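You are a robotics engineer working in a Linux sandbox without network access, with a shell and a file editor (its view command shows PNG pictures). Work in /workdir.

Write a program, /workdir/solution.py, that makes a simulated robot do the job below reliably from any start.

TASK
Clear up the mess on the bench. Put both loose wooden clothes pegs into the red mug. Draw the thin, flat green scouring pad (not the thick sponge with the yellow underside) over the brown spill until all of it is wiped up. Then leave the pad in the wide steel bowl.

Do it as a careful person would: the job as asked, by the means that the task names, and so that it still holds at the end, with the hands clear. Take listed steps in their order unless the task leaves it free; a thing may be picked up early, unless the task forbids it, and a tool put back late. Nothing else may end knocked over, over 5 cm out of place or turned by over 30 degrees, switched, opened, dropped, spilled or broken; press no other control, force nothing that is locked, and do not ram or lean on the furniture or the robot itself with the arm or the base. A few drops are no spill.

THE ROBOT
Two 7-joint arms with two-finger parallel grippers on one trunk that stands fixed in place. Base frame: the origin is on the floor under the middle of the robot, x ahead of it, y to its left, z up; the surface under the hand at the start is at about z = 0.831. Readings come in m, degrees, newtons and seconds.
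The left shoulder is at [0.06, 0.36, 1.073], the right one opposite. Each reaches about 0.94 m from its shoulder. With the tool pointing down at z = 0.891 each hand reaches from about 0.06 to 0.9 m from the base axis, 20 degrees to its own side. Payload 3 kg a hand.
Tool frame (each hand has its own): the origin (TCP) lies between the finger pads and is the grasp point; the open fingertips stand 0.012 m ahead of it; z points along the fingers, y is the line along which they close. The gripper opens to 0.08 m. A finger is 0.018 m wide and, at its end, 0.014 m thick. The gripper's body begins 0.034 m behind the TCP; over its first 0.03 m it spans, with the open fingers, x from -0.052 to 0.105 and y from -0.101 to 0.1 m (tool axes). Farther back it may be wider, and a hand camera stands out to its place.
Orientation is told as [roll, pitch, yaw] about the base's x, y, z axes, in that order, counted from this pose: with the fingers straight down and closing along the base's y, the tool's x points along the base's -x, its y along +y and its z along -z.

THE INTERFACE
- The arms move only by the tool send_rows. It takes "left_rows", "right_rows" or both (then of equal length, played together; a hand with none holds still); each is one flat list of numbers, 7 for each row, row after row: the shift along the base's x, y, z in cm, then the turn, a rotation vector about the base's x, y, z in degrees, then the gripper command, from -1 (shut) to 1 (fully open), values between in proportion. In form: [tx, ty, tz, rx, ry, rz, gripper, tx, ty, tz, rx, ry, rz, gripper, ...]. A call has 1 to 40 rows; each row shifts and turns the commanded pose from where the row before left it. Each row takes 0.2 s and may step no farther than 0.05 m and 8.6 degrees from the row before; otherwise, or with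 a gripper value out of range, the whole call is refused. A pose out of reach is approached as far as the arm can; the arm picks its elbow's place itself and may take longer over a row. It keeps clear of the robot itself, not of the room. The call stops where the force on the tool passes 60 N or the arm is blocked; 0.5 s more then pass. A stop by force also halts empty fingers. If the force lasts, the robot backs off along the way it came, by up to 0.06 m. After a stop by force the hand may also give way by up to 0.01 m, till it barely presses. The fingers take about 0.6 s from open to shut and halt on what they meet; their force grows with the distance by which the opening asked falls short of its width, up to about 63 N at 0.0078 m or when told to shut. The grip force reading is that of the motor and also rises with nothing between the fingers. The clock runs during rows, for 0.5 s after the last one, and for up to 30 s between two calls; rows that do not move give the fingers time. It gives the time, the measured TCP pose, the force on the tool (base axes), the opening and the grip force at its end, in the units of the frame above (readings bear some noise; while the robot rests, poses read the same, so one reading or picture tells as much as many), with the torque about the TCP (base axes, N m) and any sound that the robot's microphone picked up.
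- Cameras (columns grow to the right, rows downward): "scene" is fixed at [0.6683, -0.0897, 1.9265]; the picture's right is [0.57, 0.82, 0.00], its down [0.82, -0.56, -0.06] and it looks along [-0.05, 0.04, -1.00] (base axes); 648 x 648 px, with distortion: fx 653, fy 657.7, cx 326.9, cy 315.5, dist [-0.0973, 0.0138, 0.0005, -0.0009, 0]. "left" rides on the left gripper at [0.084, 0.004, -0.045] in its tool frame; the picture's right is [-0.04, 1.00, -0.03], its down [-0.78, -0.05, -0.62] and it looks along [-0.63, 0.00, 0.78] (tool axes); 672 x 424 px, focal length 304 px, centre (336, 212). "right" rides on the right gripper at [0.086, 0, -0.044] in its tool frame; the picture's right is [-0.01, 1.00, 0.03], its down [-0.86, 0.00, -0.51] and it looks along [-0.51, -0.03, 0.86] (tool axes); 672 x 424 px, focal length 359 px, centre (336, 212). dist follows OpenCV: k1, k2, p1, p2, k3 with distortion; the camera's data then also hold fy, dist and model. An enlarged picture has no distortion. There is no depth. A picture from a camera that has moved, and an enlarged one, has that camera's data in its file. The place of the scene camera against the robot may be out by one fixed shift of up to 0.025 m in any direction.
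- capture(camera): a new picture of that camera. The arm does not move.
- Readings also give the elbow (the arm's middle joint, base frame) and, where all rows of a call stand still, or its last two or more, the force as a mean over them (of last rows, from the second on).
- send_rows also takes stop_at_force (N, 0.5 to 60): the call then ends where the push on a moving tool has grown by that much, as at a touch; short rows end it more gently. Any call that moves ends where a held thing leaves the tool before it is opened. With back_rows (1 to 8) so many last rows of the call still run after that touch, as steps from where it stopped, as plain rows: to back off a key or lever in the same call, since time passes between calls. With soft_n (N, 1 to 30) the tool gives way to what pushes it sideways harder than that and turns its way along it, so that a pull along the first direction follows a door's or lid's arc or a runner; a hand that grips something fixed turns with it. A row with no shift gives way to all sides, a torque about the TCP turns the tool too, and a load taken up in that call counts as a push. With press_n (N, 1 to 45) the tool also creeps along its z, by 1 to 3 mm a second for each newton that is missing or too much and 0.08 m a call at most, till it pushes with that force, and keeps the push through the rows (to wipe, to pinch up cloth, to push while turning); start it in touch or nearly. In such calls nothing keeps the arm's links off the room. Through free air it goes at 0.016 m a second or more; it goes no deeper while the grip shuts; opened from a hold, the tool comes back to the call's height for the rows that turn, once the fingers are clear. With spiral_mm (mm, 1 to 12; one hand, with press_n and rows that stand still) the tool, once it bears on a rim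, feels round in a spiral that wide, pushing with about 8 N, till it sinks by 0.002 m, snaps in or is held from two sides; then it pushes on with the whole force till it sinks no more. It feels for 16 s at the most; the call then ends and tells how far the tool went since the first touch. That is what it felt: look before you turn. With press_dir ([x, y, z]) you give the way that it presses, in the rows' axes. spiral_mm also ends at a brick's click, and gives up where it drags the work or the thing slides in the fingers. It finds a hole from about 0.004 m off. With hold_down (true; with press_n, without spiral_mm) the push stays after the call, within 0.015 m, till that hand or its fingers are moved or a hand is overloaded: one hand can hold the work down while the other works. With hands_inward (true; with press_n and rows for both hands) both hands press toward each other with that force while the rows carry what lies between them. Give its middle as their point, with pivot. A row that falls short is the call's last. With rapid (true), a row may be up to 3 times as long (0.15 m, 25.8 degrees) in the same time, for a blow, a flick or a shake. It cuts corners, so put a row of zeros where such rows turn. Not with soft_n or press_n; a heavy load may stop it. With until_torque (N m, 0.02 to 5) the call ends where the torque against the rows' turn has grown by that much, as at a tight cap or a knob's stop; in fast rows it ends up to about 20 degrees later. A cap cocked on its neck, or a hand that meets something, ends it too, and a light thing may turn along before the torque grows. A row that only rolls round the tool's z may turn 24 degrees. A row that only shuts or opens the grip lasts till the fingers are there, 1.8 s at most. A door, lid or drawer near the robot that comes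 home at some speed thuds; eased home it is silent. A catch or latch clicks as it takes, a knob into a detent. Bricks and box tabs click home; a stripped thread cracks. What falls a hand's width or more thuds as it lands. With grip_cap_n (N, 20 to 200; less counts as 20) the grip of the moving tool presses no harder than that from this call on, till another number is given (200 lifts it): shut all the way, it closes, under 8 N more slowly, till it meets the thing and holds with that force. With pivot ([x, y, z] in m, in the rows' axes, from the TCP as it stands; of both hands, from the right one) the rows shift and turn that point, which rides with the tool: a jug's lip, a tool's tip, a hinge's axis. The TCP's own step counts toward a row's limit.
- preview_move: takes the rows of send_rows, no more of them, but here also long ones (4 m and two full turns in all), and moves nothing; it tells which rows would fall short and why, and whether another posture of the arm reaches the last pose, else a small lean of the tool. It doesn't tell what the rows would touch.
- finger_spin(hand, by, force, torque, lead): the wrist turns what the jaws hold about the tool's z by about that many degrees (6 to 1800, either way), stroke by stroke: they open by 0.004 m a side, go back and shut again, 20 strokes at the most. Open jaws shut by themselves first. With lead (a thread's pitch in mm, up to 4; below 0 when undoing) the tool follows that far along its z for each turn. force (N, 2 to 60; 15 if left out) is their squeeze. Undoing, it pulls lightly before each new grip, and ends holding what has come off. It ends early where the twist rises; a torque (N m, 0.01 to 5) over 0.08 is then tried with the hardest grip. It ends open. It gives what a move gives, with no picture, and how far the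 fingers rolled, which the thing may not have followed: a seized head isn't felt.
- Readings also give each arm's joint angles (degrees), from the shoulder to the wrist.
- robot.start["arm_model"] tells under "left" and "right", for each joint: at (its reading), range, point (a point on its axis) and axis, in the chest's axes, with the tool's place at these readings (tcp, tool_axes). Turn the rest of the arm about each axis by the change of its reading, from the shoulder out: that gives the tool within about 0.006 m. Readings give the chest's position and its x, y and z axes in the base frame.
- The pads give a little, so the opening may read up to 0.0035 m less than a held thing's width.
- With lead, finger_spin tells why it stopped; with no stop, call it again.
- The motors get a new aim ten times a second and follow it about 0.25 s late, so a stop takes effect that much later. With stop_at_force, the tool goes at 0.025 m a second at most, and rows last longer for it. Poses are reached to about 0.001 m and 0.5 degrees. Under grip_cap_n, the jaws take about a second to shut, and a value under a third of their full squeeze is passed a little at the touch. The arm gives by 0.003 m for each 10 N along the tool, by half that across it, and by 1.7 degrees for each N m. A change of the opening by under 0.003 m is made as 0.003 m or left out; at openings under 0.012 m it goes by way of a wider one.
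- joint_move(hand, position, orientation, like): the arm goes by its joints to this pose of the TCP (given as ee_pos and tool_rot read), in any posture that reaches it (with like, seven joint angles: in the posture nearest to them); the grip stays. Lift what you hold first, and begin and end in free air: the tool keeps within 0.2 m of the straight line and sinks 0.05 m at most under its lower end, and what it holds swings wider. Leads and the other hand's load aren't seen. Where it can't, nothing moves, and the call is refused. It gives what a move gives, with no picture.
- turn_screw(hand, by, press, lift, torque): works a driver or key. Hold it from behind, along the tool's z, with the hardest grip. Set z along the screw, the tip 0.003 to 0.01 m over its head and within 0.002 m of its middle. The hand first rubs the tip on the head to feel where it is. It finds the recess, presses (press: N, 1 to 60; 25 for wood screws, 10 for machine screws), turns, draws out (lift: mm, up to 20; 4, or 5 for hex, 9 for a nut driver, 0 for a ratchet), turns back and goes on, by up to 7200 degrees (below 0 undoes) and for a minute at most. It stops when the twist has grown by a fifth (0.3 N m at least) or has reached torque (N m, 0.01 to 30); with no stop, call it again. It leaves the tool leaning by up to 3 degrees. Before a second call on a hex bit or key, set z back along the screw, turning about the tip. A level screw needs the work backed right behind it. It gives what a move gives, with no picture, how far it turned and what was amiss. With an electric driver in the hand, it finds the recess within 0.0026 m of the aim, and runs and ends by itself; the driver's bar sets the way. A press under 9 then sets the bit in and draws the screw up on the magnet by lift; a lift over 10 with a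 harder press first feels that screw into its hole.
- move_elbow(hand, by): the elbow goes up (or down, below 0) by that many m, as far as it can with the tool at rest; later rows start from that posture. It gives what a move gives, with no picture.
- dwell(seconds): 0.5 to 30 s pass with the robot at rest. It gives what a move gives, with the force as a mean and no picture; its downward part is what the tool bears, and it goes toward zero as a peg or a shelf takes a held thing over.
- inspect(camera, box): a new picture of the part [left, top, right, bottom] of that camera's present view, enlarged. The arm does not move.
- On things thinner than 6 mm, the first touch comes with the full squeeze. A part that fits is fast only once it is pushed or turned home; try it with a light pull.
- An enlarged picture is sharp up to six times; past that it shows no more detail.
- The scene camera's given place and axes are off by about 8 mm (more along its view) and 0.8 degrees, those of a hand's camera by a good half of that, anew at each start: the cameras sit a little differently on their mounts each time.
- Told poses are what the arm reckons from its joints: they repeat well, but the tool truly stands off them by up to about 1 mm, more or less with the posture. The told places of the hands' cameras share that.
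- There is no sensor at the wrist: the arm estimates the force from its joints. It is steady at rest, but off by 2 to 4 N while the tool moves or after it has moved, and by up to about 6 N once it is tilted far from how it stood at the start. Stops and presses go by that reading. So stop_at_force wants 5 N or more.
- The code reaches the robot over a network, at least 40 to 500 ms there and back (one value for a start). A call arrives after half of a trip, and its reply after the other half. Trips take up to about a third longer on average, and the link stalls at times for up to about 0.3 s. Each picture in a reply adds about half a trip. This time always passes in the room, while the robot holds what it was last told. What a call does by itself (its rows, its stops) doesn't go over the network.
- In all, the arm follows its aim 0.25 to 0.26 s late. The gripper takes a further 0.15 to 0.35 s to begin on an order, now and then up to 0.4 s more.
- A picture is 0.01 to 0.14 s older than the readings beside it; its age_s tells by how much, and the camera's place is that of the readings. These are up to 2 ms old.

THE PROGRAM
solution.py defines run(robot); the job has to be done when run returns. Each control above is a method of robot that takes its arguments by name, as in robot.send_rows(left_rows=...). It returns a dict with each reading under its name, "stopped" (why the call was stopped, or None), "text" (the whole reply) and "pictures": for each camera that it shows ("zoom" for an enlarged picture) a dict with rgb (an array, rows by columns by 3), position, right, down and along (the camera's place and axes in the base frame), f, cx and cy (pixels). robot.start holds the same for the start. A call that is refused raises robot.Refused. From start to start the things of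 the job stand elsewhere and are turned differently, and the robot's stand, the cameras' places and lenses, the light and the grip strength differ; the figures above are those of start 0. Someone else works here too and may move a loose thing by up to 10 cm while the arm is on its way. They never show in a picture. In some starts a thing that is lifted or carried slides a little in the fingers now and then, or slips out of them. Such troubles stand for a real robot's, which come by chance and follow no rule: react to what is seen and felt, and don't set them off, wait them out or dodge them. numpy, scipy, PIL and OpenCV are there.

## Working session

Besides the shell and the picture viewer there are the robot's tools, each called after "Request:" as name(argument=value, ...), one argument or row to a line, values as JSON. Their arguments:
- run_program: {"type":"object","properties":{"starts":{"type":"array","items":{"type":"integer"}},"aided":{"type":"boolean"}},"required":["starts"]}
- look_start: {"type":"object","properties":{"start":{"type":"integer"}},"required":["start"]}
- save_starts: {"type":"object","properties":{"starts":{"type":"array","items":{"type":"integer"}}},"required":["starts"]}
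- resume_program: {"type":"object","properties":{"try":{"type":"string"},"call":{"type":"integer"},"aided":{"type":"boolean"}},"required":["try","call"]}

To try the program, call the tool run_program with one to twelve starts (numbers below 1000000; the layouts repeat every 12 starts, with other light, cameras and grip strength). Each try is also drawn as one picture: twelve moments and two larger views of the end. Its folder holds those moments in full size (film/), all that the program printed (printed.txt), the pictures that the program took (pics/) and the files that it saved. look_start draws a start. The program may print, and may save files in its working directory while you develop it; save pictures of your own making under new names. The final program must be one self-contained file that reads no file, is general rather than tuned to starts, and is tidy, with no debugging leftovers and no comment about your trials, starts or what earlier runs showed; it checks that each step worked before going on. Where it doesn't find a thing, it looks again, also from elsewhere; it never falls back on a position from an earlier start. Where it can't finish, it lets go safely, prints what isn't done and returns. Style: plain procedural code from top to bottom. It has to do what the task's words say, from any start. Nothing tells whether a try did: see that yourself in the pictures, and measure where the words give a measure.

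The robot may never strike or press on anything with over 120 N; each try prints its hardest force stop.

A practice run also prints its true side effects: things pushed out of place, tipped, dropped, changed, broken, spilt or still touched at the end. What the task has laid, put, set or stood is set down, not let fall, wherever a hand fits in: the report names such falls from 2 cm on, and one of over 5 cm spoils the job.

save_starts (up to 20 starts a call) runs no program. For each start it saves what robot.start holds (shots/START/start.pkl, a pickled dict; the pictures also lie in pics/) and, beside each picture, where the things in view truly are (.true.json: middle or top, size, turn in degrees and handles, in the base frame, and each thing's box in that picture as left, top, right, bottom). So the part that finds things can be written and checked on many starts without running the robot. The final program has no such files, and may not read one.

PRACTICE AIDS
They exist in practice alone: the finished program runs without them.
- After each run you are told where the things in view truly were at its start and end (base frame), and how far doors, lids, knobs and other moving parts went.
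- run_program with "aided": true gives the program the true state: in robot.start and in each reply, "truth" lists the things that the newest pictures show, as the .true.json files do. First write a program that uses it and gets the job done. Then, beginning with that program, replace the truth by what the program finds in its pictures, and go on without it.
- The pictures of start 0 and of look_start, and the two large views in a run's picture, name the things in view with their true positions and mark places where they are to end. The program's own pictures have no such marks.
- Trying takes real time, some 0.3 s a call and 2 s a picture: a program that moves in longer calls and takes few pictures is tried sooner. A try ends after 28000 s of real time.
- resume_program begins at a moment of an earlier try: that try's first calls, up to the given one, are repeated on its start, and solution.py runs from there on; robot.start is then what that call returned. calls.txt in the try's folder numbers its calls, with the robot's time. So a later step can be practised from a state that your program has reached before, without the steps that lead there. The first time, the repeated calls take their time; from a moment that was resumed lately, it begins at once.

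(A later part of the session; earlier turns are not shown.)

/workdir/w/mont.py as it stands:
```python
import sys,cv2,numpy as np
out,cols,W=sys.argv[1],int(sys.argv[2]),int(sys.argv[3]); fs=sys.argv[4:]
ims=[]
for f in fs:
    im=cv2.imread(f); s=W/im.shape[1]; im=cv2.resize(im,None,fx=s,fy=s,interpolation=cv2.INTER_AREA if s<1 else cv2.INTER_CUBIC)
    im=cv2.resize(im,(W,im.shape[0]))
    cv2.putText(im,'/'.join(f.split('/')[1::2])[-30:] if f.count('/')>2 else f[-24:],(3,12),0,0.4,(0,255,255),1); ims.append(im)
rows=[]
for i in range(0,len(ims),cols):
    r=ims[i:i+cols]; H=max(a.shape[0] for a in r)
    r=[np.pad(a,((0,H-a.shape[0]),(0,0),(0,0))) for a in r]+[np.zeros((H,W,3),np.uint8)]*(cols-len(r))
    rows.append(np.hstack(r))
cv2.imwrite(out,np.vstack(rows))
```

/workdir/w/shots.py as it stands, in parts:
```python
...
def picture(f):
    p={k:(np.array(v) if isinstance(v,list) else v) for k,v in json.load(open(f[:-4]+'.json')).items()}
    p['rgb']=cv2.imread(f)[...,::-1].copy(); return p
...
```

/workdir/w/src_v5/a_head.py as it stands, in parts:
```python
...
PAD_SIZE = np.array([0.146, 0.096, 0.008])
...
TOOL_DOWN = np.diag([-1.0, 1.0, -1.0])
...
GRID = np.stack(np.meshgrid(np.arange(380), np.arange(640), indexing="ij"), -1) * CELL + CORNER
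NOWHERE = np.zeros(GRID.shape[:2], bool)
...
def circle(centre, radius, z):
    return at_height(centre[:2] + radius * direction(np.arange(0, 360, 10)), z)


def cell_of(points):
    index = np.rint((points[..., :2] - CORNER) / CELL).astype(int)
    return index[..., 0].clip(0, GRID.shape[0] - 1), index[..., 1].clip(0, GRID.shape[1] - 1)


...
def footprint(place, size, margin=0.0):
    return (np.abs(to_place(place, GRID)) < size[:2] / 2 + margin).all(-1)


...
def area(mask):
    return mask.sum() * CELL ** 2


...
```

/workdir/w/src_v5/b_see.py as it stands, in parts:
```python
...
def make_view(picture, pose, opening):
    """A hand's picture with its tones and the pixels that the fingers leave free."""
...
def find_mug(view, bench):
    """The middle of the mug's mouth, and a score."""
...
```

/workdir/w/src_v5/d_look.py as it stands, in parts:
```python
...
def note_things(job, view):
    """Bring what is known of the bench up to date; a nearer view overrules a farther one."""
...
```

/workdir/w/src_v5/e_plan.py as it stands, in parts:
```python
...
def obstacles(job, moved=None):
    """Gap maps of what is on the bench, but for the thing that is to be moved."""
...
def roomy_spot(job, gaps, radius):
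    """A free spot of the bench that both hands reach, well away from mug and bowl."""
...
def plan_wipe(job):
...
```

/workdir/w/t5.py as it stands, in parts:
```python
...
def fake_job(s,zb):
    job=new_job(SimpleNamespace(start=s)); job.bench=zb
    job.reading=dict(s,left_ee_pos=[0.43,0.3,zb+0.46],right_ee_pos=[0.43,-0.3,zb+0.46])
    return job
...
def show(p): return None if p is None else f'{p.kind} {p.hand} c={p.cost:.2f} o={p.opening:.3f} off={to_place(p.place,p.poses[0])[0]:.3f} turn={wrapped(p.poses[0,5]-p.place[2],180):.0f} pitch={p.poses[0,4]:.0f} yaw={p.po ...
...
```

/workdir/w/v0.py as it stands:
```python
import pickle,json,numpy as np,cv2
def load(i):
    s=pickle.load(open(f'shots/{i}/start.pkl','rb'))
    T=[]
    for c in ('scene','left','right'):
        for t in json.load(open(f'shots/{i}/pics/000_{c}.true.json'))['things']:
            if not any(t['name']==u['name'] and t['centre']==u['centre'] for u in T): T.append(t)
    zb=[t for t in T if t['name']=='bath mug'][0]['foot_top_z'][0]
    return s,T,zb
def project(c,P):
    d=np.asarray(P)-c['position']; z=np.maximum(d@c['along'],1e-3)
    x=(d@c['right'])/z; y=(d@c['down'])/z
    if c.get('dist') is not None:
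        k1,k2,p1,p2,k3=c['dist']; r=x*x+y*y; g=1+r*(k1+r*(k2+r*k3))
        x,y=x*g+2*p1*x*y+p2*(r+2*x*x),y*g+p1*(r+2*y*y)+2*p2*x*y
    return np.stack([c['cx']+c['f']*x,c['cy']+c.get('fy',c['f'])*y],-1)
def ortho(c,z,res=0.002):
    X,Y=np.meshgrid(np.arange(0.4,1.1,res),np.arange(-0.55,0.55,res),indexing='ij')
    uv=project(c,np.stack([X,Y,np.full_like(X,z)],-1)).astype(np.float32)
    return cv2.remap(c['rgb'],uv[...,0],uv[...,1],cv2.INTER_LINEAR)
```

Request:
run_program(
  starts=[4800,4801,4802,4803,4804,4805,4806,4807,4808,4809,4810,4811],
)

```text
start 4800: the program ran to its end; ended at 239 s after 105 calls; force stops 0; side effects: none; picture: runs/028_start4800/film.png
truly, at the start (base frame, m): clothes peg middle [0.747, 0.051, 0.836], turned -52.0 degrees; bath mug middle [0.623, 0.251, 0.89], turned -62.0 degrees; clothes peg middle [0.523, -0.107, 0.836], turned 70.0 degrees; scouring pad middle [0.678, -0.107, 0.836]; steel bowl middle [0.723, -0.365, 0.877], turned -180.0 degrees; peg jaw middle [0.754, 0.051, 0.836], turned to -0.0 degrees (shut 0.0, open 14.0)
truly, at the end (base frame, m): clothes peg middle [0.632, 0.23, 0.84], turned -54.0 degrees; bath mug middle [0.623, 0.251, 0.89], turned -62.0 degrees; clothes peg middle [0.645, 0.232, 0.849], turned 72.0 degrees; scouring pad middle [0.723, -0.365, 0.875]; steel bowl middle [0.723, -0.365, 0.877], turned -180.0 degrees
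truly, parts that move: peg jaw turns from 0 (shut) to 14 (open) degrees: -0 at the start, -0 to -0 on the way, -0 at the end; peg jaw turns from 0 (shut) to 14 (open) degrees: -0 at the start, -0 to -0 on the way, -0 at the end; peg jaw turns from 0 (shut) to 14 (open) degrees: -0 at the start, -0 to -0 on the way, -0 at the end; right bench cupboard door turns from 0 (shut) to 108 (open) degrees: 0 at the start, 0 to 0 on the way, 0 at the end; peg jaw turns from 0 (shut) to 14 (open) degrees: -0 at the start, -0 to -0 on the way, -0 at the end; peg jaw turns from 0 (shut) to 14 (open) degrees: -0 at the start, -0 to -0 on the way, -0 at the end; peg jaw turns from 0 (shut) to 14 (open) degrees: -0 at the start, -0 to -0 on the way, -0 at the end; peg jaw turns from 0 (shut) to 14 (open) degrees: -0 at the start, -0 to -0 on the way, -0 at the end
Done.

start 4801: the program ran to its end; ended at 256 s after 108 calls; force stops 0; side effects: none; picture: runs/028_start4801/film.png
truly, at the start (base frame, m): clothes peg middle [0.626, 0.069, 0.834], turned -157.0 degrees; bath mug middle [0.544, 0.215, 0.887], turned 64.0 degrees; clothes peg middle [0.532, -0.121, 0.834], turned -154.0 degrees; scouring pad middle [0.678, -0.025, 0.833]; steel bowl middle [0.701, -0.348, 0.875], turned 178.0 degrees; peg jaw middle [0.53, -0.128, 0.833], turned to -0.0 degrees (shut 0.0, open 14.0)
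truly, at the end (base frame, m): clothes peg middle [0.545, 0.249, 0.838], turned -153.0 degrees; bath mug middle [0.544, 0.214, 0.887], turned 64.0 degrees; clothes peg middle [0.559, 0.227, 0.837], turned -143.0 degrees; scouring pad middle [0.705, -0.347, 0.872]; steel bowl middle [0.701, -0.348, 0.875], turned 178.0 degrees
truly, parts that move: peg jaw turns from 0 (shut) to 14 (open) degrees: -0 at the start, -0 to -0 on the way, -0 at the end; peg jaw turns from 0 (shut) to 14 (open) degrees: -0 at the start, -0 to -0 on the way, -0 at the end; peg jaw turns from 0 (shut) to 14 (open) degrees: -0 at the start, -0 to -0 on the way, -0 at the end; top bench chest drawer slides from 0 (shut) to 535 (open) mm: -0 at the start, -0 to -0 on the way, -0 at the end; right bench cupboard door turns from 0 (shut) to 108 (open) degrees: 0 at the start, 0 to 0 on the way, 0 at the end; peg jaw turns from 0 (shut) to 14 (open) degrees: -0 at the start, -0 to -0 on the way, -0 at the end; peg jaw turns from 0 (shut) to 14 (open) degrees: -0 at the start, -0 to -0 on the way, -0 at the end; peg jaw turns from 0 (shut) to 14 (open) degrees: -0 at the start, -0 to -0 on the way, -0 at the end
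Done.

start 4802: the program ran to its end; ended at 269 s after 106 calls; force stops 0; side effects: none; picture: runs/028_start4802/film.png
truly, at the start (base frame, m): clothes peg middle [0.692, 0.088, 0.832], turned -1.0 degrees; bath mug middle [0.589, 0.301, 0.885], turned -95.0 degrees; clothes peg middle [0.535, -0.055, 0.832], turned 107.0 degrees; scouring pad middle [0.683, -0.071, 0.831]; steel bowl middle [0.753, -0.29, 0.873], turned -175.0 degrees; peg jaw middle [0.697, 0.093, 0.831], turned to -0.0 degrees (shut 0.0, open 14.0); bar of soap middle [0.822, 0.25, 0.843], turned -172.0 degrees; bar of soap middle [0.814, 0.301, 0.843], turned -177.0 degrees; soap saucer middle [0.818, 0.276, 0.833], turned -175.0 degrees; soap box lid middle [0.583, 0.513, 0.84], turned -173.0 degrees; peg jaw middle [0.528, -0.052, 0.831], turned to -0.0 degrees (shut 0.0, open 14.0)
truly, at the end (base frame, m): clothes peg middle [0.584, 0.283, 0.836], turned -4.0 degrees; bath mug middle [0.589, 0.301, 0.885], turned -95.0 degrees; clothes peg middle [0.58, 0.281, 0.846], turned 117.0 degrees; scouring pad middle [0.755, -0.287, 0.87]; steel bowl middle [0.753, -0.29, 0.873], turned -175.0 degrees
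truly, parts that move: peg jaw turns from 0 (shut) to 14 (open) degrees: -0 at the start, -0 to -0 on the way, -0 at the end; peg jaw turns from 0 (shut) to 14 (open) degrees: -0 at the start, -0 to -0 on the way, -0 at the end; peg jaw turns from 0 (shut) to 14 (open) degrees: -0 at the start, -0 to -0 on the way, -0 at the end; right bench cupboard door turns from 0 (shut) to 108 (open) degrees: 0 at the start, 0 to 0 on the way, 0 at the end; top bench chest drawer slides from 0 (shut) to 535 (open) mm: -0 at the start, -0 to -0 on the way, -0 at the end; peg jaw turns from 0 (shut) to 14 (open) degrees: -0 at the start, -0 to -0 on the way, -0 at the end; peg jaw turns from 0 (shut) to 14 (open) degrees: -0 at the start, -0 to -0 on the way, -0 at the end; peg jaw turns from 0 (shut) to 14 (open) degrees: -0 at the start, -0 to -0 on the way, -0 at the end
Done.

start 4803: the program ran to its end; ended at 274 s after 116 calls; force stops 0; side effects: none; picture: runs/028_start4803/film.png
truly, at the start (base frame, m): clothes peg middle [0.803, -0.112, 0.837], turned -24.0 degrees; bath mug middle [0.657, 0.231, 0.89], turned -154.0 degrees; clothes peg middle [0.599, 0.105, 0.837], turned -9.0 degrees; scouring pad middle [0.625, -0.089, 0.836]; steel bowl middle [0.711, -0.325, 0.878], turned 177.0 degrees; peg jaw middle [0.605, 0.11, 0.836], turned to -0.0 degrees (shut 0.0, open 14.0); soap box middle [0.578, -0.548, 0.843], turned -93.0 degrees; soap box lid middle [0.643, 0.49, 0.845], turned -144.0 degrees; sponge middle [0.804, -0.52, 0.848]; peg jaw middle [0.81, -0.109, 0.836], turned to -0.0 degrees (shut 0.0, open 14.0); khaki wiping cloth middle [0.867, -0.356, 0.804], its own corners [[0.838, -0.274, 0.716], [0.852, -0.399, 0.705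], [0.885, -0.447, 0.832], [0.897, -0.317, 0.832]], 18% lying open; bar of soap middle [0.854, 0.252, 0.848], turned 175.0 degrees
truly, at the end (base frame, m): clothes peg middle [0.64, 0.226, 0.841], turned -43.0 degrees; bath mug middle [0.657, 0.231, 0.89], turned -154.0 degrees; clothes peg middle [0.634, 0.216, 0.849], turned 29.0 degrees; scouring pad middle [0.707, -0.322, 0.875]; steel bowl middle [0.711, -0.325, 0.878], turned 177.0 degrees
truly, parts that move: peg jaw turns from 0 (shut) to 14 (open) degrees: -0 at the start, -0 to -0 on the way, -0 at the end; peg jaw turns from 0 (shut) to 14 (open) degrees: -0 at the start, -0 to -0 on the way, -0 at the end; peg jaw turns from 0 (shut) to 14 (open) degrees: -0 at the start, -0 to -0 on the way, -0 at the end; top bench chest drawer slides from 0 (shut) to 535 (open) mm: 0 at the start, 0 to 0 on the way, 0 at the end; soap dispenser pump slides from 0 (shut) to 13 (open) mm: -0 at the start, -0 to -0 on the way, -0 at the end; peg jaw turns from 0 (shut) to 14 (open) degrees: -0 at the start, -0 to -0 on the way, -0 at the end; peg jaw turns from 0 (shut) to 14 (open) degrees: -0 at the start, -0 to -0 on the way, -0 at the end; peg jaw turns from 0 (shut) to 14 (open) degrees: -0 at the start, -0 to -0 on the way, -0 at the end
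Done.

start 4804: the program ran to its end; ended at 310 s after 121 calls; force stops 0; side effects: none; picture: runs/028_start4804/film.png
truly, at the start (base frame, m): clothes peg middle [0.925, 0.097, 0.843], turned -33.0 degrees; bath mug middle [0.644, 0.322, 0.896], turned 123.0 degrees; clothes peg middle [0.558, 0.167, 0.843], turned 65.0 degrees; scouring pad middle [0.625, -0.049, 0.842]; steel bowl middle [0.702, -0.286, 0.884], turned 175.0 degrees; peg jaw middle [0.555, 0.173, 0.842], turned to -0.0 degrees (shut 0.0, open 14.0); bench lamp switch rocker middle [0.845, -0.614, 1.105], turned to 7.0 degrees (shut -7.0, open 7.0)
truly, at the end (base frame, m): clothes peg middle [0.639, 0.343, 0.856], turned -22.0 degrees; bath mug middle [0.644, 0.322, 0.896], turned 123.0 degrees; clothes peg middle [0.63, 0.34, 0.847], turned 67.0 degrees; scouring pad middle [0.697, -0.281, 0.881]; steel bowl middle [0.702, -0.286, 0.884], turned 175.0 degrees
truly, parts that move: peg jaw turns from 0 (shut) to 14 (open) degrees: -0 at the start, -0 to -0 on the way, -0 at the end; bench lamp switch rocker turns from -7 (shut) to 7 (open) degrees: 7 at the start, 7 to 7 on the way, 7 at the end; peg jaw turns from 0 (shut) to 14 (open) degrees: -0 at the start, -0 to -0 on the way, -0 at the end; peg jaw turns from 0 (shut) to 14 (open) degrees: -0 at the start, -0 to -0 on the way, -0 at the end; right bench cupboard door turns from 0 (shut) to 108 (open) degrees: 0 at the start, 0 to 0 on the way, 0 at the end; top bench chest drawer slides from 0 (shut) to 535 (open) mm: -0 at the start, -0 to -0 on the way, -0 at the end; peg jaw turns from 0 (shut) to 14 (open) degrees: -0 at the start, -0 to -0 on the way, -0 at the end; peg jaw turns from 0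 (shut) to 14 (open) degrees: -0 at the start, -0 to -0 on the way, -0 at the end
Done.

start 4805: the program ran to its end; ended at 256 s after 106 calls; force stops 0; side effects: none; picture: runs/028_start4805/film.png
truly, at the start (base frame, m): clothes peg middle [0.768, 0.051, 0.832], turned -6.0 degrees; bath mug middle [0.643, 0.265, 0.886], turned -68.0 degrees; clothes peg middle [0.822, -0.103, 0.832], turned -90.0 degrees; scouring pad middle [0.676, -0.007, 0.831]; steel bowl middle [0.792, -0.312, 0.873], turned -178.0 degrees; peg jaw middle [0.827, -0.108, 0.832], turned to -0.0 degrees (shut 0.0, open 14.0); soap box lid middle [0.649, 0.455, 0.841], turned -178.0 degrees; peg jaw middle [0.773, 0.056, 0.832], turned to -0.0 degrees (shut 0.0, open 14.0)
truly, at the end (base frame, m): clothes peg middle [0.647, 0.233, 0.836], turned -21.0 degrees; bath mug middle [0.643, 0.265, 0.886], turned -68.0 degrees; clothes peg middle [0.666, 0.247, 0.843], turned -82.0 degrees; scouring pad middle [0.792, -0.314, 0.871]; steel bowl middle [0.792, -0.312, 0.873], turned -178.0 degrees
truly, parts that move: peg jaw turns from 0 (shut) to 14 (open) degrees: -0 at the start, -0 to -0 on the way, -0 at the end; peg jaw turns from 0 (shut) to 14 (open) degrees: -0 at the start, -0 to -0 on the way, -0 at the end; peg jaw turns from 0 (shut) to 14 (open) degrees: -0 at the start, -0 to -0 on the way, -0 at the end; top bench chest drawer slides from 0 (shut) to 535 (open) mm: -0 at the start, -0 to -0 on the way, -0 at the end; second bench chest drawer slides from 0 (shut) to 535 (open) mm: 0 at the start, 0 to 0 on the way, 0 at the end; peg jaw turns from 0 (shut) to 14 (open) degrees: -0 at the start, -0 to -0 on the way, -0 at the end; peg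 jaw turns from 0 (shut) to 14 (open) degrees: -0 at the start, -0 to -0 on the way, -0 at the end; peg jaw turns from 0 (shut) to 14 (open) degrees: -0 at the start, -0 to -0 on the way, -0 at the end
Done.

start 4806: the program ran to its end; ended at 337 s after 154 calls; force stops 0; side effects: none; picture: runs/028_start4806/film.png
truly, at the start (base frame, m): clothes peg middle [0.747, 0.011, 0.834], turned 82.0 degrees; bath mug middle [0.538, 0.234, 0.888], turned 24.0 degrees; clothes peg middle [0.556, 0.107, 0.834], turned 167.0 degrees; scouring pad middle [0.609, -0.02, 0.833]; steel bowl middle [0.716, -0.278, 0.875], turned -178.0 degrees; bar of soap middle [0.812, 0.259, 0.846], turned -175.0 degrees; bar of soap middle [0.806, 0.31, 0.846], turned -180.0 degrees; peg jaw middle [0.55, 0.102, 0.834], turned to -0.0 degrees (shut 0.0, open 14.0); soap saucer middle [0.809, 0.284, 0.836], turned -178.0 degrees
truly, at the end (base frame, m): clothes peg middle [0.546, 0.243, 0.847], turned 101.0 degrees; bath mug middle [0.538, 0.234, 0.888], turned 24.0 degrees; clothes peg middle [0.556, 0.232, 0.838], turned 168.0 degrees; scouring pad middle [0.729, -0.293, 0.873]; steel bowl middle [0.725, -0.283, 0.875], turned -176.0 degrees
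truly, parts that move: peg jaw turns from 0 (shut) to 14 (open) degrees: -0 at the start, -0 to -0 on the way, -0 at the end; peg jaw turns from 0 (shut) to 14 (open) degrees: -0 at the start, -0 to -0 on the way, -0 at the end; peg jaw turns from 0 (shut) to 14 (open) degrees: -0 at the start, -0 to -0 on the way, -0 at the end; top bench chest drawer slides from 0 (shut) to 535 (open) mm: -0 at the start, -0 to -0 on the way, -0 at the end; peg jaw turns from 0 (shut) to 14 (open) degrees: -0 at the start, -0 to -0 on the way, -0 at the end; peg jaw turns from 0 (shut) to 14 (open) degrees: -0 at the start, -0 to -0 on the way, -0 at the end; peg jaw turns from 0 (shut) to 14 (open) degrees: -0 at the start, -0 to -0 on the way, -0 at the end; peg jaw turns from 0 (shut) to 14 (open) degrees: -0 at the start, -0 to -0 on the way, -0 at the end
Done.

start 4807: the program ran to its end; ended at 340 s after 134 calls; force stops 0; side effects: none; picture: runs/028_start4807/film.png
truly, at the start (base frame, m): clothes peg middle [0.532, -0.044, 0.849], turned 99.0 degrees; bath mug middle [0.672, 0.217, 0.902], turned 103.0 degrees; clothes peg middle [0.567, 0.063, 0.849], turned -45.0 degrees; scouring pad middle [0.653, -0.073, 0.848]; steel bowl middle [0.701, -0.304, 0.89], turned 177.0 degrees; peg jaw middle [0.575, 0.063, 0.848], turned to -0.0 degrees (shut 0.0, open 14.0); bar of soap middle [0.839, 0.223, 0.86], turned -180.0 degrees; bar of soap middle [0.837, 0.275, 0.86], turned 175.0 degrees; soap saucer middle [0.838, 0.249, 0.85], turned 177.0 degrees; peg jaw middle [0.526, -0.04, 0.848], turned to -0.0 degrees (shut 0.0, open 14.0)
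truly, at the end (base frame, m): clothes peg middle [0.678, 0.251, 0.856], turned 139.0 degrees; bath mug middle [0.672, 0.217, 0.902], turned 103.0 degrees; clothes peg middle [0.662, 0.232, 0.853], turned -26.0 degrees; scouring pad middle [0.701, -0.308, 0.887]; steel bowl middle [0.701, -0.304, 0.89], turned 177.0 degrees
truly, parts that move: peg jaw turns from 0 (shut) to 14 (open) degrees: -0 at the start, -0 to -0 on the way, -0 at the end; peg jaw turns from 0 (shut) to 14 (open) degrees: -0 at the start, -0 to -0 on the way, -0 at the end; peg jaw turns from 0 (shut) to 14 (open) degrees: -0 at the start, -0 to -0 on the way, -0 at the end; top bench chest drawer slides from 0 (shut) to 535 (open) mm: -0 at the start, -0 to -0 on the way, -0 at the end; second bench chest drawer slides from 0 (shut) to 535 (open) mm: 0 at the start, 0 to 0 on the way, 0 at the end; right bench cupboard door turns from 0 (shut) to 108 (open) degrees: 0 at the start, 0 to 0 on the way, 0 at the end; peg jaw turns from 0 (shut) to 14 (open) degrees: -0 at the start, -0 to -0 on the way, -0 at the end; peg jaw turns from 0 (shut) to 14 (open) degrees: -0 at the start, -0 to -0 on the way, -0 at the end
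Done.

start 4808: the program ran to its end; ended at 266 s after 123 calls; force stops 0; side effects: none; picture: runs/028_start4808/film.png
truly, at the start (base frame, m): clothes peg middle [0.67, 0.106, 0.845], turned -37.0 degrees; bath mug middle [0.646, 0.267, 0.899], turned 99.0 degrees; clothes peg middle [0.51, 0.105, 0.845], turned 75.0 degrees; scouring pad middle [0.687, -0.077, 0.845]; steel bowl middle [0.716, -0.3, 0.886], turned -179.0 degrees; peg jaw middle [0.506, 0.111, 0.845], turned to -0.0 degrees (shut 0.0, open 14.0); peg jaw middle [0.677, 0.107, 0.845], turned to -0.0 degrees (shut 0.0, open 14.0)
truly, at the end (base frame, m): clothes peg middle [0.642, 0.285, 0.849], turned -37.0 degrees; bath mug middle [0.646, 0.267, 0.899], turned 99.0 degrees; clothes peg middle [0.638, 0.295, 0.859], turned 76.0 degrees; scouring pad middle [0.719, -0.301, 0.884]; steel bowl middle [0.716, -0.3, 0.886], turned -179.0 degrees
truly, parts that move: peg jaw turns from 0 (shut) to 14 (open) degrees: -0 at the start, -0 to -0 on the way, -0 at the end; peg jaw turns from 0 (shut) to 14 (open) degrees: -0 at the start, -0 to -0 on the way, -0 at the end; top bench chest drawer slides from 0 (shut) to 535 (open) mm: -0 at the start, -0 to -0 on the way, -0 at the end; right bench cupboard door turns from 0 (shut) to 108 (open) degrees: 0 at the start, 0 to 0 on the way, 0 at the end; peg jaw turns from 0 (shut) to 14 (open) degrees: -0 at the start, -0 to -0 on the way, -0 at the end; peg jaw turns from 0 (shut) to 14 (open) degrees: -0 at the start, -0 to -0 on the way, -0 at the end; peg jaw turns from 0 (shut) to 14 (open) degrees: -0 at the start, -0 to -0 on the way, -0 at the end; peg jaw turns from 0 (shut) to 14 (open) degrees: -0 at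 the start, -0 to -0 on the way, -0 at the end
Done.

start 4809: the program ran to its end; ended at 231 s after 111 calls; force stops 0; side effects: scourer was laid on the spill, not wiped over it; picture: runs/028_start4809/film.png
truly, at the start (base frame, m): clothes peg middle [0.765, -0.019, 0.85], turned -128.0 degrees; bath mug middle [0.611, 0.154, 0.903], turned -72.0 degrees; clothes peg middle [0.828, 0.113, 0.85], turned 45.0 degrees; scouring pad middle [0.601, -0.017, 0.849]; steel bowl middle [0.701, -0.287, 0.891], turned 175.0 degrees
truly, at the end (base frame, m): clothes peg middle [0.617, 0.131, 0.854], turned -124.0 degrees; bath mug middle [0.611, 0.154, 0.903], turned -72.0 degrees; clothes peg middle [0.616, 0.141, 0.866], turned -21.0 degrees; scouring pad middle [0.702, -0.286, 0.888]; steel bowl middle [0.701, -0.287, 0.891], turned 175.0 degrees
truly, parts that move: peg jaw turns from 0 (shut) to 14 (open) degrees: -0 at the start, -0 to -0 on the way, -0 at the end; top bench chest drawer slides from 0 (shut) to 535 (open) mm: -0 at the start, -0 to -0 on the way, -0 at the end; peg jaw turns from 0 (shut) to 14 (open) degrees: -0 at the start, -0 to -0 on the way, -0 at the end; second bench chest drawer slides from 0 (shut) to 535 (open) mm: 0 at the start, 0 to 0 on the way, 0 at the end; peg jaw turns from 0 (shut) to 14 (open) degrees: -0 at the start, -0 to -0 on the way, -0 at the end; peg jaw turns from 0 (shut) to 14 (open) degrees: -0 at the start, -0 to -0 on the way, -0 at the end; peg jaw turns from 0 (shut) to 14 (open) degrees: -0 at the start, -0 to -0 on the way, -0 at the end; peg jaw turns from 0 (shut) to 14 (open) degrees: -0 at the start, -0 to -0 on the way, -0 at the end
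Not done: the spill is not wiped up

start 4810: the program ran to its end; ended at 194 s after 92 calls; force stops 0; side effects: none; picture: runs/028_start4810/film.png
truly, at the start (base frame, m): clothes peg middle [0.639, 0.167, 0.836], turned -133.0 degrees; bath mug middle [0.6, 0.289, 0.889], turned -37.0 degrees; clothes peg middle [0.745, 0.143, 0.836], turned 84.0 degrees; scouring pad middle [0.642, -0.054, 0.835]; steel bowl middle [0.72, -0.288, 0.877], turned -178.0 degrees
truly, at the end (base frame, m): clothes peg middle [0.607, 0.277, 0.84], turned -105.0 degrees; bath mug middle [0.6, 0.289, 0.889], turned -37.0 degrees; clothes peg middle [0.632, 0.273, 0.839], turned 76.0 degrees; scouring pad middle [0.714, -0.296, 0.874]; steel bowl middle [0.72, -0.288, 0.877], turned -178.0 degrees
truly, parts that move: peg jaw turns from 0 (shut) to 14 (open) degrees: -0 at the start, -0 to -0 on the way, -0 at the end; peg jaw turns from 0 (shut) to 14 (open) degrees: -0 at the start, -0 to -0 on the way, -0 at the end; top bench chest drawer slides from 0 (shut) to 535 (open) mm: -0 at the start, -0 to -0 on the way, -0 at the end; peg jaw turns from 0 (shut) to 14 (open) degrees: -0 at the start, -0 to -0 on the way, -0 at the end; peg jaw turns from 0 (shut) to 14 (open) degrees: -0 at the start, -0 to -0 on the way, -0 at the end; peg jaw turns from 0 (shut) to 14 (open) degrees: -0 at the start, -0 to -0 on the way, -0 at the end; peg jaw turns from 0 (shut) to 14 (open) degrees: -0 at the start, -0 to -0 on the way, -0 at the end; peg jaw turns from 0 (shut) to 14 (open) degrees: -0 at the start, -0 to -0 on the way, -0 at the end
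Done.

start 4811: the program ran to its end; ended at 359 s after 160 calls; force stops 0; side effects: none; picture: runs/028_start4811/film.png
truly, at the start (base frame, m): clothes peg middle [0.497, 0.19, 0.847], turned -161.0 degrees; bath mug middle [0.636, 0.254, 0.9], turned -175.0 degrees; clothes peg middle [0.524, 0.266, 0.847], turned -144.0 degrees; scouring pad middle [0.616, -0.031, 0.846]; steel bowl middle [0.727, -0.265, 0.888], turned -177.0 degrees; peg jaw middle [0.523, 0.259, 0.846], turned to -0.0 degrees (shut 0.0, open 14.0); peg jaw middle [0.495, 0.183, 0.846], turned to -0.0 degrees (shut 0.0, open 14.0)
truly, at the end (base frame, m): clothes peg middle [0.613, 0.258, 0.851], turned -156.0 degrees; bath mug middle [0.634, 0.258, 0.9], turned -172.0 degrees; clothes peg middle [0.614, 0.248, 0.86], turned -115.0 degrees; scouring pad middle [0.724, -0.277, 0.885]; steel bowl middle [0.727, -0.265, 0.888], turned -177.0 degrees
truly, parts that move: peg jaw turns from 0 (shut) to 14 (open) degrees: -0 at the start, -0 to -0 on the way, -0 at the end; peg jaw turns from 0 (shut) to 14 (open) degrees: -0 at the start, -0 to -0 on the way, -0 at the end; right bench cupboard door turns from 0 (shut) to 108 (open) degrees: 0 at the start, 0 to 0 on the way, 0 at the end; top bench chest drawer slides from 0 (shut) to 535 (open) mm: -0 at the start, -0 to -0 on the way, -0 at the end; peg jaw turns from 0 (shut) to 14 (open) degrees: -0 at the start, -0 to -0 on the way, -0 at the end; peg jaw turns from 0 (shut) to 14 (open) degrees: -0 at the start, -0 to -0 on the way, -0 at the end; peg jaw turns from 0 (shut) to 14 (open) degrees: -0 at the start, -0 to -0 on the way, -0 at the end; peg jaw turns from 0 (shut) to 14 (open) degrees: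 -0 at the start, -0 to -0 on the way, -0 at the end
Done.
```

```bash
cd /workdir && cat > w/views.py <<'E'
# views of a run without log: the pose is worked out from the camera's place
import sys; sys.path.insert(0,'w')
from t5 import *
from shots import picture
def views(d,opening=0.03):
    ref={}
    for f in sorted(glob.glob(d+'/pics/*.png')):
        h=f[:-4].split('_')[-1]
        if h=='scene': continue
        p=picture(f); R=np.array([p['right'],p['down'],p['along']]).T
        if h not in ref: ref[h]=TOOL_DOWN.T@R; continue
        A=R@ref[h].T; pose=np.r_[p['position']-A@[0.085,0.002,-0.045],Rotation.from_matrix(A@TOOL_DOWN.T).as_euler('xyz',degrees=True)]
        yield f,h,pose,make_view(p,pose,opening)
if __name__=='__main__':
    job=fake_job(v0.load(0)[0],float(sys.argv[2]))
    for f,h,pose,v in views(sys.argv[1]):
        note_things(job,v); print(f[-13:-4].strip('/'),pose[[0,1,2]].round(2),f'sp {area(job.spill)*1e4:.0f}',end=' | ')
E
python w/views.py runs/028_start4809 0.845 | cut -c1-1500; python w/mont.py w/m.png 2 560 $(ls runs/028_start4809/pics/*.png | grep -v "/000_" | sed -n '3,4p')
```

```text
003_left [0.42 0.3  1.3 ] sp 64 | 004_right [ 0.42 -0.31  1.31] sp 64 | 016_left [0.42 0.3  1.32] sp 64 | 017_right [ 0.42 -0.31  1.32] sp 64 | 020_right [ 0.74 -0.07  1.03] sp 64 | 031_right [0.61 0.1  1.08] sp 64 | 037_right [0.62 0.12 0.94] sp 64 | 042_right [0.62 0.13 1.08] sp 64 | 046_left [0.42 0.3  1.32] sp 64 | 047_right [ 0.42 -0.31  1.32] sp 64 | 050_left [0.77 0.07 1.03] sp 67 | 059_left [0.6  0.1  1.08] sp 67 | 065_left [0.61 0.13 0.94] sp 67 | 071_left [0.61 0.13 1.08] sp 67 | 073_left [0.42 0.3  1.32] sp 67 | 074_right [ 0.42 -0.31  1.32] sp 67 | 075_left [0.42 0.3  1.32] sp 67 | 076_right [ 0.42 -0.31  1.32] sp 67 | 079_left [0.77 0.04 1.07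] sp 67 | 082_left [0.42 0.3  1.32] sp 67 | 083_right [ 0.42 -0.31  1.32] sp 67 | 085_right [ 0.55 -0.1   1.03] sp 67 | 088_left [0.42 0.3  1.32] sp 67 | 089_right [ 0.42 -0.31  1.32] sp 67 | 091_right [ 0.55 -0.1   1.03] sp 67 | 094_left [0.42 0.3  1.32] sp 67 | 095_right [ 0.42 -0.31  1.32] sp 67 | 097_right [ 0.55 -0.1   1.03] sp 67 | 100_left [0.42 0.3  1.32] sp 67 | 101_right [ 0.42 -0.31  1.32] sp 67 | 103_right [ 0.55 -0.1   1.03] sp 67 | 106_left [0.42 0.3  1.32] sp 67 | 107_right [ 0.42 -0.31  1.32] sp 67 | 109_right [ 0.55 -0.1   1.03] sp 67 | 112_left [0.42 0.3  1.32] sp 67 | 113_right [ 0.42 -0.31  1.32] sp 67 | 114_left [0.42 0.3  1.32] sp 67 | 115_right [ 0.42 -0.31  1.32] sp 67 | 117_right [ 0.62 -0.07  1.03] sp 67 | 123_right [ 0.61 -0.02  0.87] sp 67 | 129_right [ 0.71 -0.36  1.1 ] sp 67 | 137_right [ 0.72 -0
```

View /workdir/w/m.png

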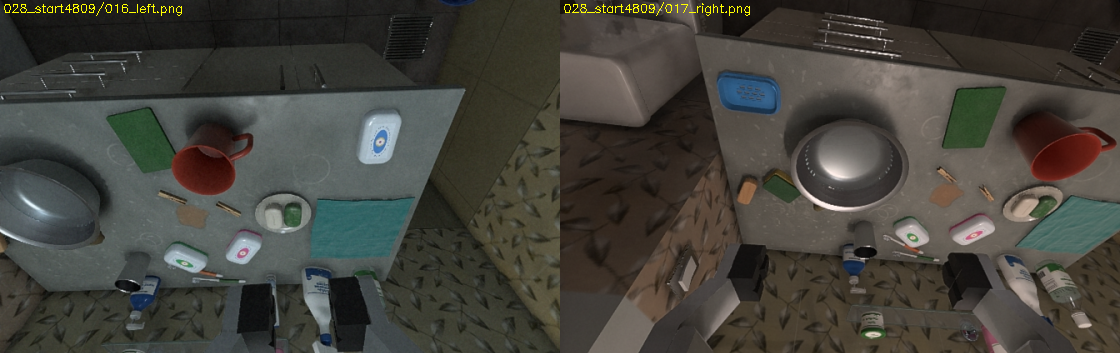

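```bash
cd /workdir && cat > w/t14.py <<'E'
import sys; sys.path.insert(0,'w')
from views import *
job=fake_job(v0.load(0)[0],0.845)
for f,h,pose,v in views('runs/028_start4809'):
    n=int(f.split('/')[-1][:3])
    if n in (75,82,88): job.mug, job.bowl, job.pad, job.pegs, job.clear, job.span = None, None, None, [], NOWHERE, np.inf
    note_things(job,v)
    if 76<=n<=91: print(n,job.mug,job.bowl,job.pad,job.pegs,round(find_mug(v,job.bench)[1],2),show(plan_wipe(job)))
    if n==85: pickle.dump({k:v for k,v in vars(job).items() if k not in('robot','reading')},open('w/j4809.pkl','wb'))
E
python w/t14.py
```

```text
76 [  0.614   0.116 104.   ] [ 0.696 -0.296  0.   ] [ 0.603 -0.024  4.97 ] [] 0.6 drag right c=7.16 o=0.040 off=-0.020 turn=45 pitch=-17 yaw=50>50
79 [  0.614   0.116 104.   ] [ 0.696 -0.296  0.   ] [ 0.603 -0.024  4.97 ] [] 0.0 NoneTraceback (most recent call last):
  File "/workdir/w/t14.py", line 8, in <module>
    if 76<=n<=91: print(n,job.mug,job.bowl,job.pad,job.pegs,round(find_mug(v,job.bench)[1],2),show(plan_wipe(job)))
                                                                                                   ~~~~~~~~~^^^^^
  File "<string>", line 917, in plan_wipe
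  File "<string>", line 677, in obstacles
  File "<string>", line 70, in distance
TypeError: 'NoneType' object is not subscriptable
```

```bash
cd /workdir && sed -i 's/if 76<=n<=91:/if n in (83,85):/' w/t14.py && python w/t14.py && cat > w/t15.py <<'E'
import sys; sys.path.insert(0,'w')
from views import *
job=fake_job(v0.load(0)[0],0.845); vars(job).update(pickle.load(open('w/j4809.pkl','rb')))
g=obstacles(job,job.pad); park=roomy_spot(job,g,PAD_SIZE[0]/2); print('park',park,'spill',GRID[job.spill].min(0),GRID[job.spill].max(0))
im=np.zeros((*NOWHERE.shape,3),np.uint8); im[job.top]=90; im[g.clutter<0]=(200,200,0); im[g.mug<0]=(0,0,255); im[g.bowl<0]=200; im[job.spill]=(0,100,160); im[footprint(job.pad,PAD_SIZE)]=(0,160,0)
cv2.circle(im,tuple(int(c) for c in cell_of(park)[::-1]),4,(255,0,255),-1)
cv2.imwrite('w/m.png',im[::-1,::-1])
E
python w/t15.py
```

```text
83 [  0.614   0.116 104.   ] [ 0.696 -0.296  0.   ] [ 0.603 -0.025  5.042] [] 0.6 drag right c=7.16 o=0.040 off=-0.020 turn=45 pitch=-17 yaw=50>50
85 [  0.614   0.116 104.   ] [ 0.696 -0.296  0.   ] [ 0.605 -0.015  5.44 ] [] 0.0 None
park [ 0.6   -0.062] spill [ 0.794 -0.034] [0.89  0.056]
```

View /workdir/w/m.png

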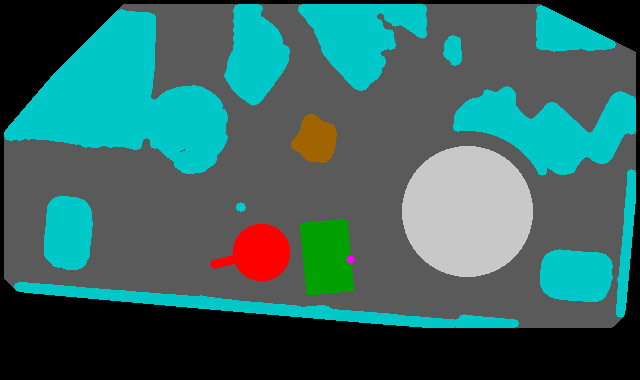

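```bash
cd /workdir && cat > w/t16.py <<'E'
import sys; sys.path.insert(0,'w')
from views import *
for d,b in zip(sys.argv[1::2],sys.argv[2::2]):
  job=fake_job(v0.load(0)[0],float(b)); print('==',d)
  for f,h,pose,v in views('runs/'+d):
    n=int(f.split('/')[-1][:3]); top=pose[2]>1.27
    if top and h=='left': job.mug, job.bowl, job.pad, job.pegs, job.clear, job.span = None, None, None, [], NOWHERE, np.inf
    if top: note_things(job,v)
    r=lambda p:None if p is None else ','.join(f'{x*100:.0f}' for x in p[:2])
    if top and h=='right': print(f'\n{n} m{r(job.mug)} b{r(job.bowl)} p{r(job.pad)}',[r(p) for p in job.pegs],end=' ')
    elif not top: print(f'{n}{h[0]}({r(pose)},{pose[2]*100:.0f})',end=' ')
E
python w/t16.py 028_start4806 0.829 028_start4807 0.844 028_start4808 0.840 028_start4811 0.842
```

```text
== 028_start4806

4 m56,25 b72,-29 p61,-2 ['56,11', '75,2'] 
14 m56,25 b71,-29 p61,-2 ['56,11', '75,1'] 17l(74,-2,101) 26l(73,2,101) 28l(53,14,116) 30l(56,25,106) 
34 m56,25 b71,-29 p61,-2 ['56,11', '60,-19'] 37r(63,4,101) 
54 m56,25 b72,-29 p61,-2 ['68,11', '60,-19'] 57l(72,9,101) 66l(57,25,106) 72l(55,24,92) 76l(55,24,106) 
80 m56,25 b71,-29 p61,-2 ['60,-19'] 83r(67,-29,105) 
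95 m56,25 b73,-37 p61,-2 ['60,-19'] 99l(60,-15,101) 107l(56,26,106) 113l(56,24,92) 117l(56,23,106) 
122 m56,25 b72,-37 p61,-2 [] 
124 m56,25 b73,-37 p61,-2 [] 126r(68,-38,105) 
138 m56,25 b73,-29 p61,-2 [] 
140 m56,25 b72,-29 p61,-2 [] 142l(77,6,105) 144l(55,1,101) 150l(60,-1,85) 156l(77,6,105) 
159 m56,25 b73,-29 p69,3 [] 
161 m56,25 b72,-29 p69,3 [] 163r(67,-1,102) 169r(69,2,86) 175r(70,-35,109) 183r(70,-35,109) 
186 m56,25 b73,-29 pNone [] == 028_start4807

5 m66,23 b70,-31 p66,-8 ['57,6', '54,-5'] 
15 m66,23 b70,-31 p66,-8 ['57,6', '54,-5'] 18l(53,9,103) 28l(55,6,96) 31l(57,32,118) 33l(65,23,108) 
37 m66,23 b70,-31 p66,-8 ['55,4', '54,-5'] 40l(50,5,103) 
54 m66,23 b70,-31 p66,-7 ['58,2', '54,-5'] 57l(54,3,103) 66l(64,24,108) 72l(65,23,94) 76l(66,23,108) 
80 m66,23 b70,-31 p66,-8 ['54,-5'] 82l(52,0,103) 
97 m66,23 b70,-31 p66,-8 ['58,6'] 100l(57,11,103) 108l(65,25,108) 114l(65,25,94) 118l(65,24,108) 
122 m66,23 b70,-31 p66,-8 [] 
124 m66,23 b70,-31 p66,-8 [] 126r(77,-5,107) 129r(65,-7,103) 134r(63,-5,87) 141r(78,-5,106) 
144 m66,23 b70,-31 p61,-3 [] 146r(61,-7,103) 152r(62,-2,87) 158r(69,-37,110) 166r(69,-36,110) == 028_start4808

4 m64,29 b71,-30 p68,-8 ['51,10', '67,10'] 
14 m64,29 b71,-30 p68,-8 ['51,10', '67,10'] 17l(64,13,102) 26l(63,29,107) 32l(64,28,93) 37l(64,28,107) 
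41 m64,29 b71,-30 p68,-8 ['51,10'] 45r(49,3,102) 
61 m64,29 b71,-31 p68,-8 ['61,4'] 64l(60,0,102) 73l(62,4,100) 75l(60,18,117) 77l(65,29,107) 
81 m64,29 b71,-31 p68,-8 ['61,3'] 84l(61,8,102) 93l(64,30,107) 98l(64,29,93) 103l(64,28,107) 
106 m64,29 b71,-30 p68,-8 [] 
108 m64,29 b71,-30 p68,-8 [] 111r(77,-4,106) 114l(64,0,102) 120l(68,-8,86) 126l(76,3,106) 
130 m64,29 b71,-30 p58,-0 [] 132r(56,-4,102) 138r(59,-0,86) 144r(68,-36,110) 152r(69,-35,110) == 028_start4811

4 m61,26 b73,-27 p62,-3 ['50,19', '53,27'] 
14 m61,26 b73,-27 p62,-3 ['50,19', '53,27'] 18r(43,17,103) 
33 m61,26 b73,-27 p62,-3 ['53,27', '58,5'] 36l(62,8,103) 46l(63,27,107) 52l(62,25,93) 56l(61,25,107) 
60 m61,26 b73,-27 p62,-3 ['53,27'] 63l(57,23,108) 
76 m67,14 b73,-27 p62,-3 ['53,27'] 78l(49,24,102) 
91 m67,15 b73,-27 p62,-3 ['57,34'] 93l(55,32,103) 
105 m67,14 b73,-27 p62,-3 ['60,32'] 107l(57,28,102) 115l(66,13,107) 121l(67,14,93) 125l(68,15,107) 
128 m67,14 b73,-27 p62,-3 [] 
130 m67,14 b73,-27 p62,-3 [] 133l(63,12,108) 
144 m61,26 b73,-27 p62,-3 [] 
146 m61,26 b73,-27 p62,-3 [] 148l(75,7,106) 151l(61,-3,103) 156l(62,-3,87) 162l(76,7,106) 
165 m61,26 b73,-27 p61,3 [] 
167 m61,26 b73,-27 p61,2 [] 170r(61,-2,103) 175r(61,2,87) 181r(73,-34,110) 189r(72,-33,110) 
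192 m61,26 b73,-27 pNone [] 
```

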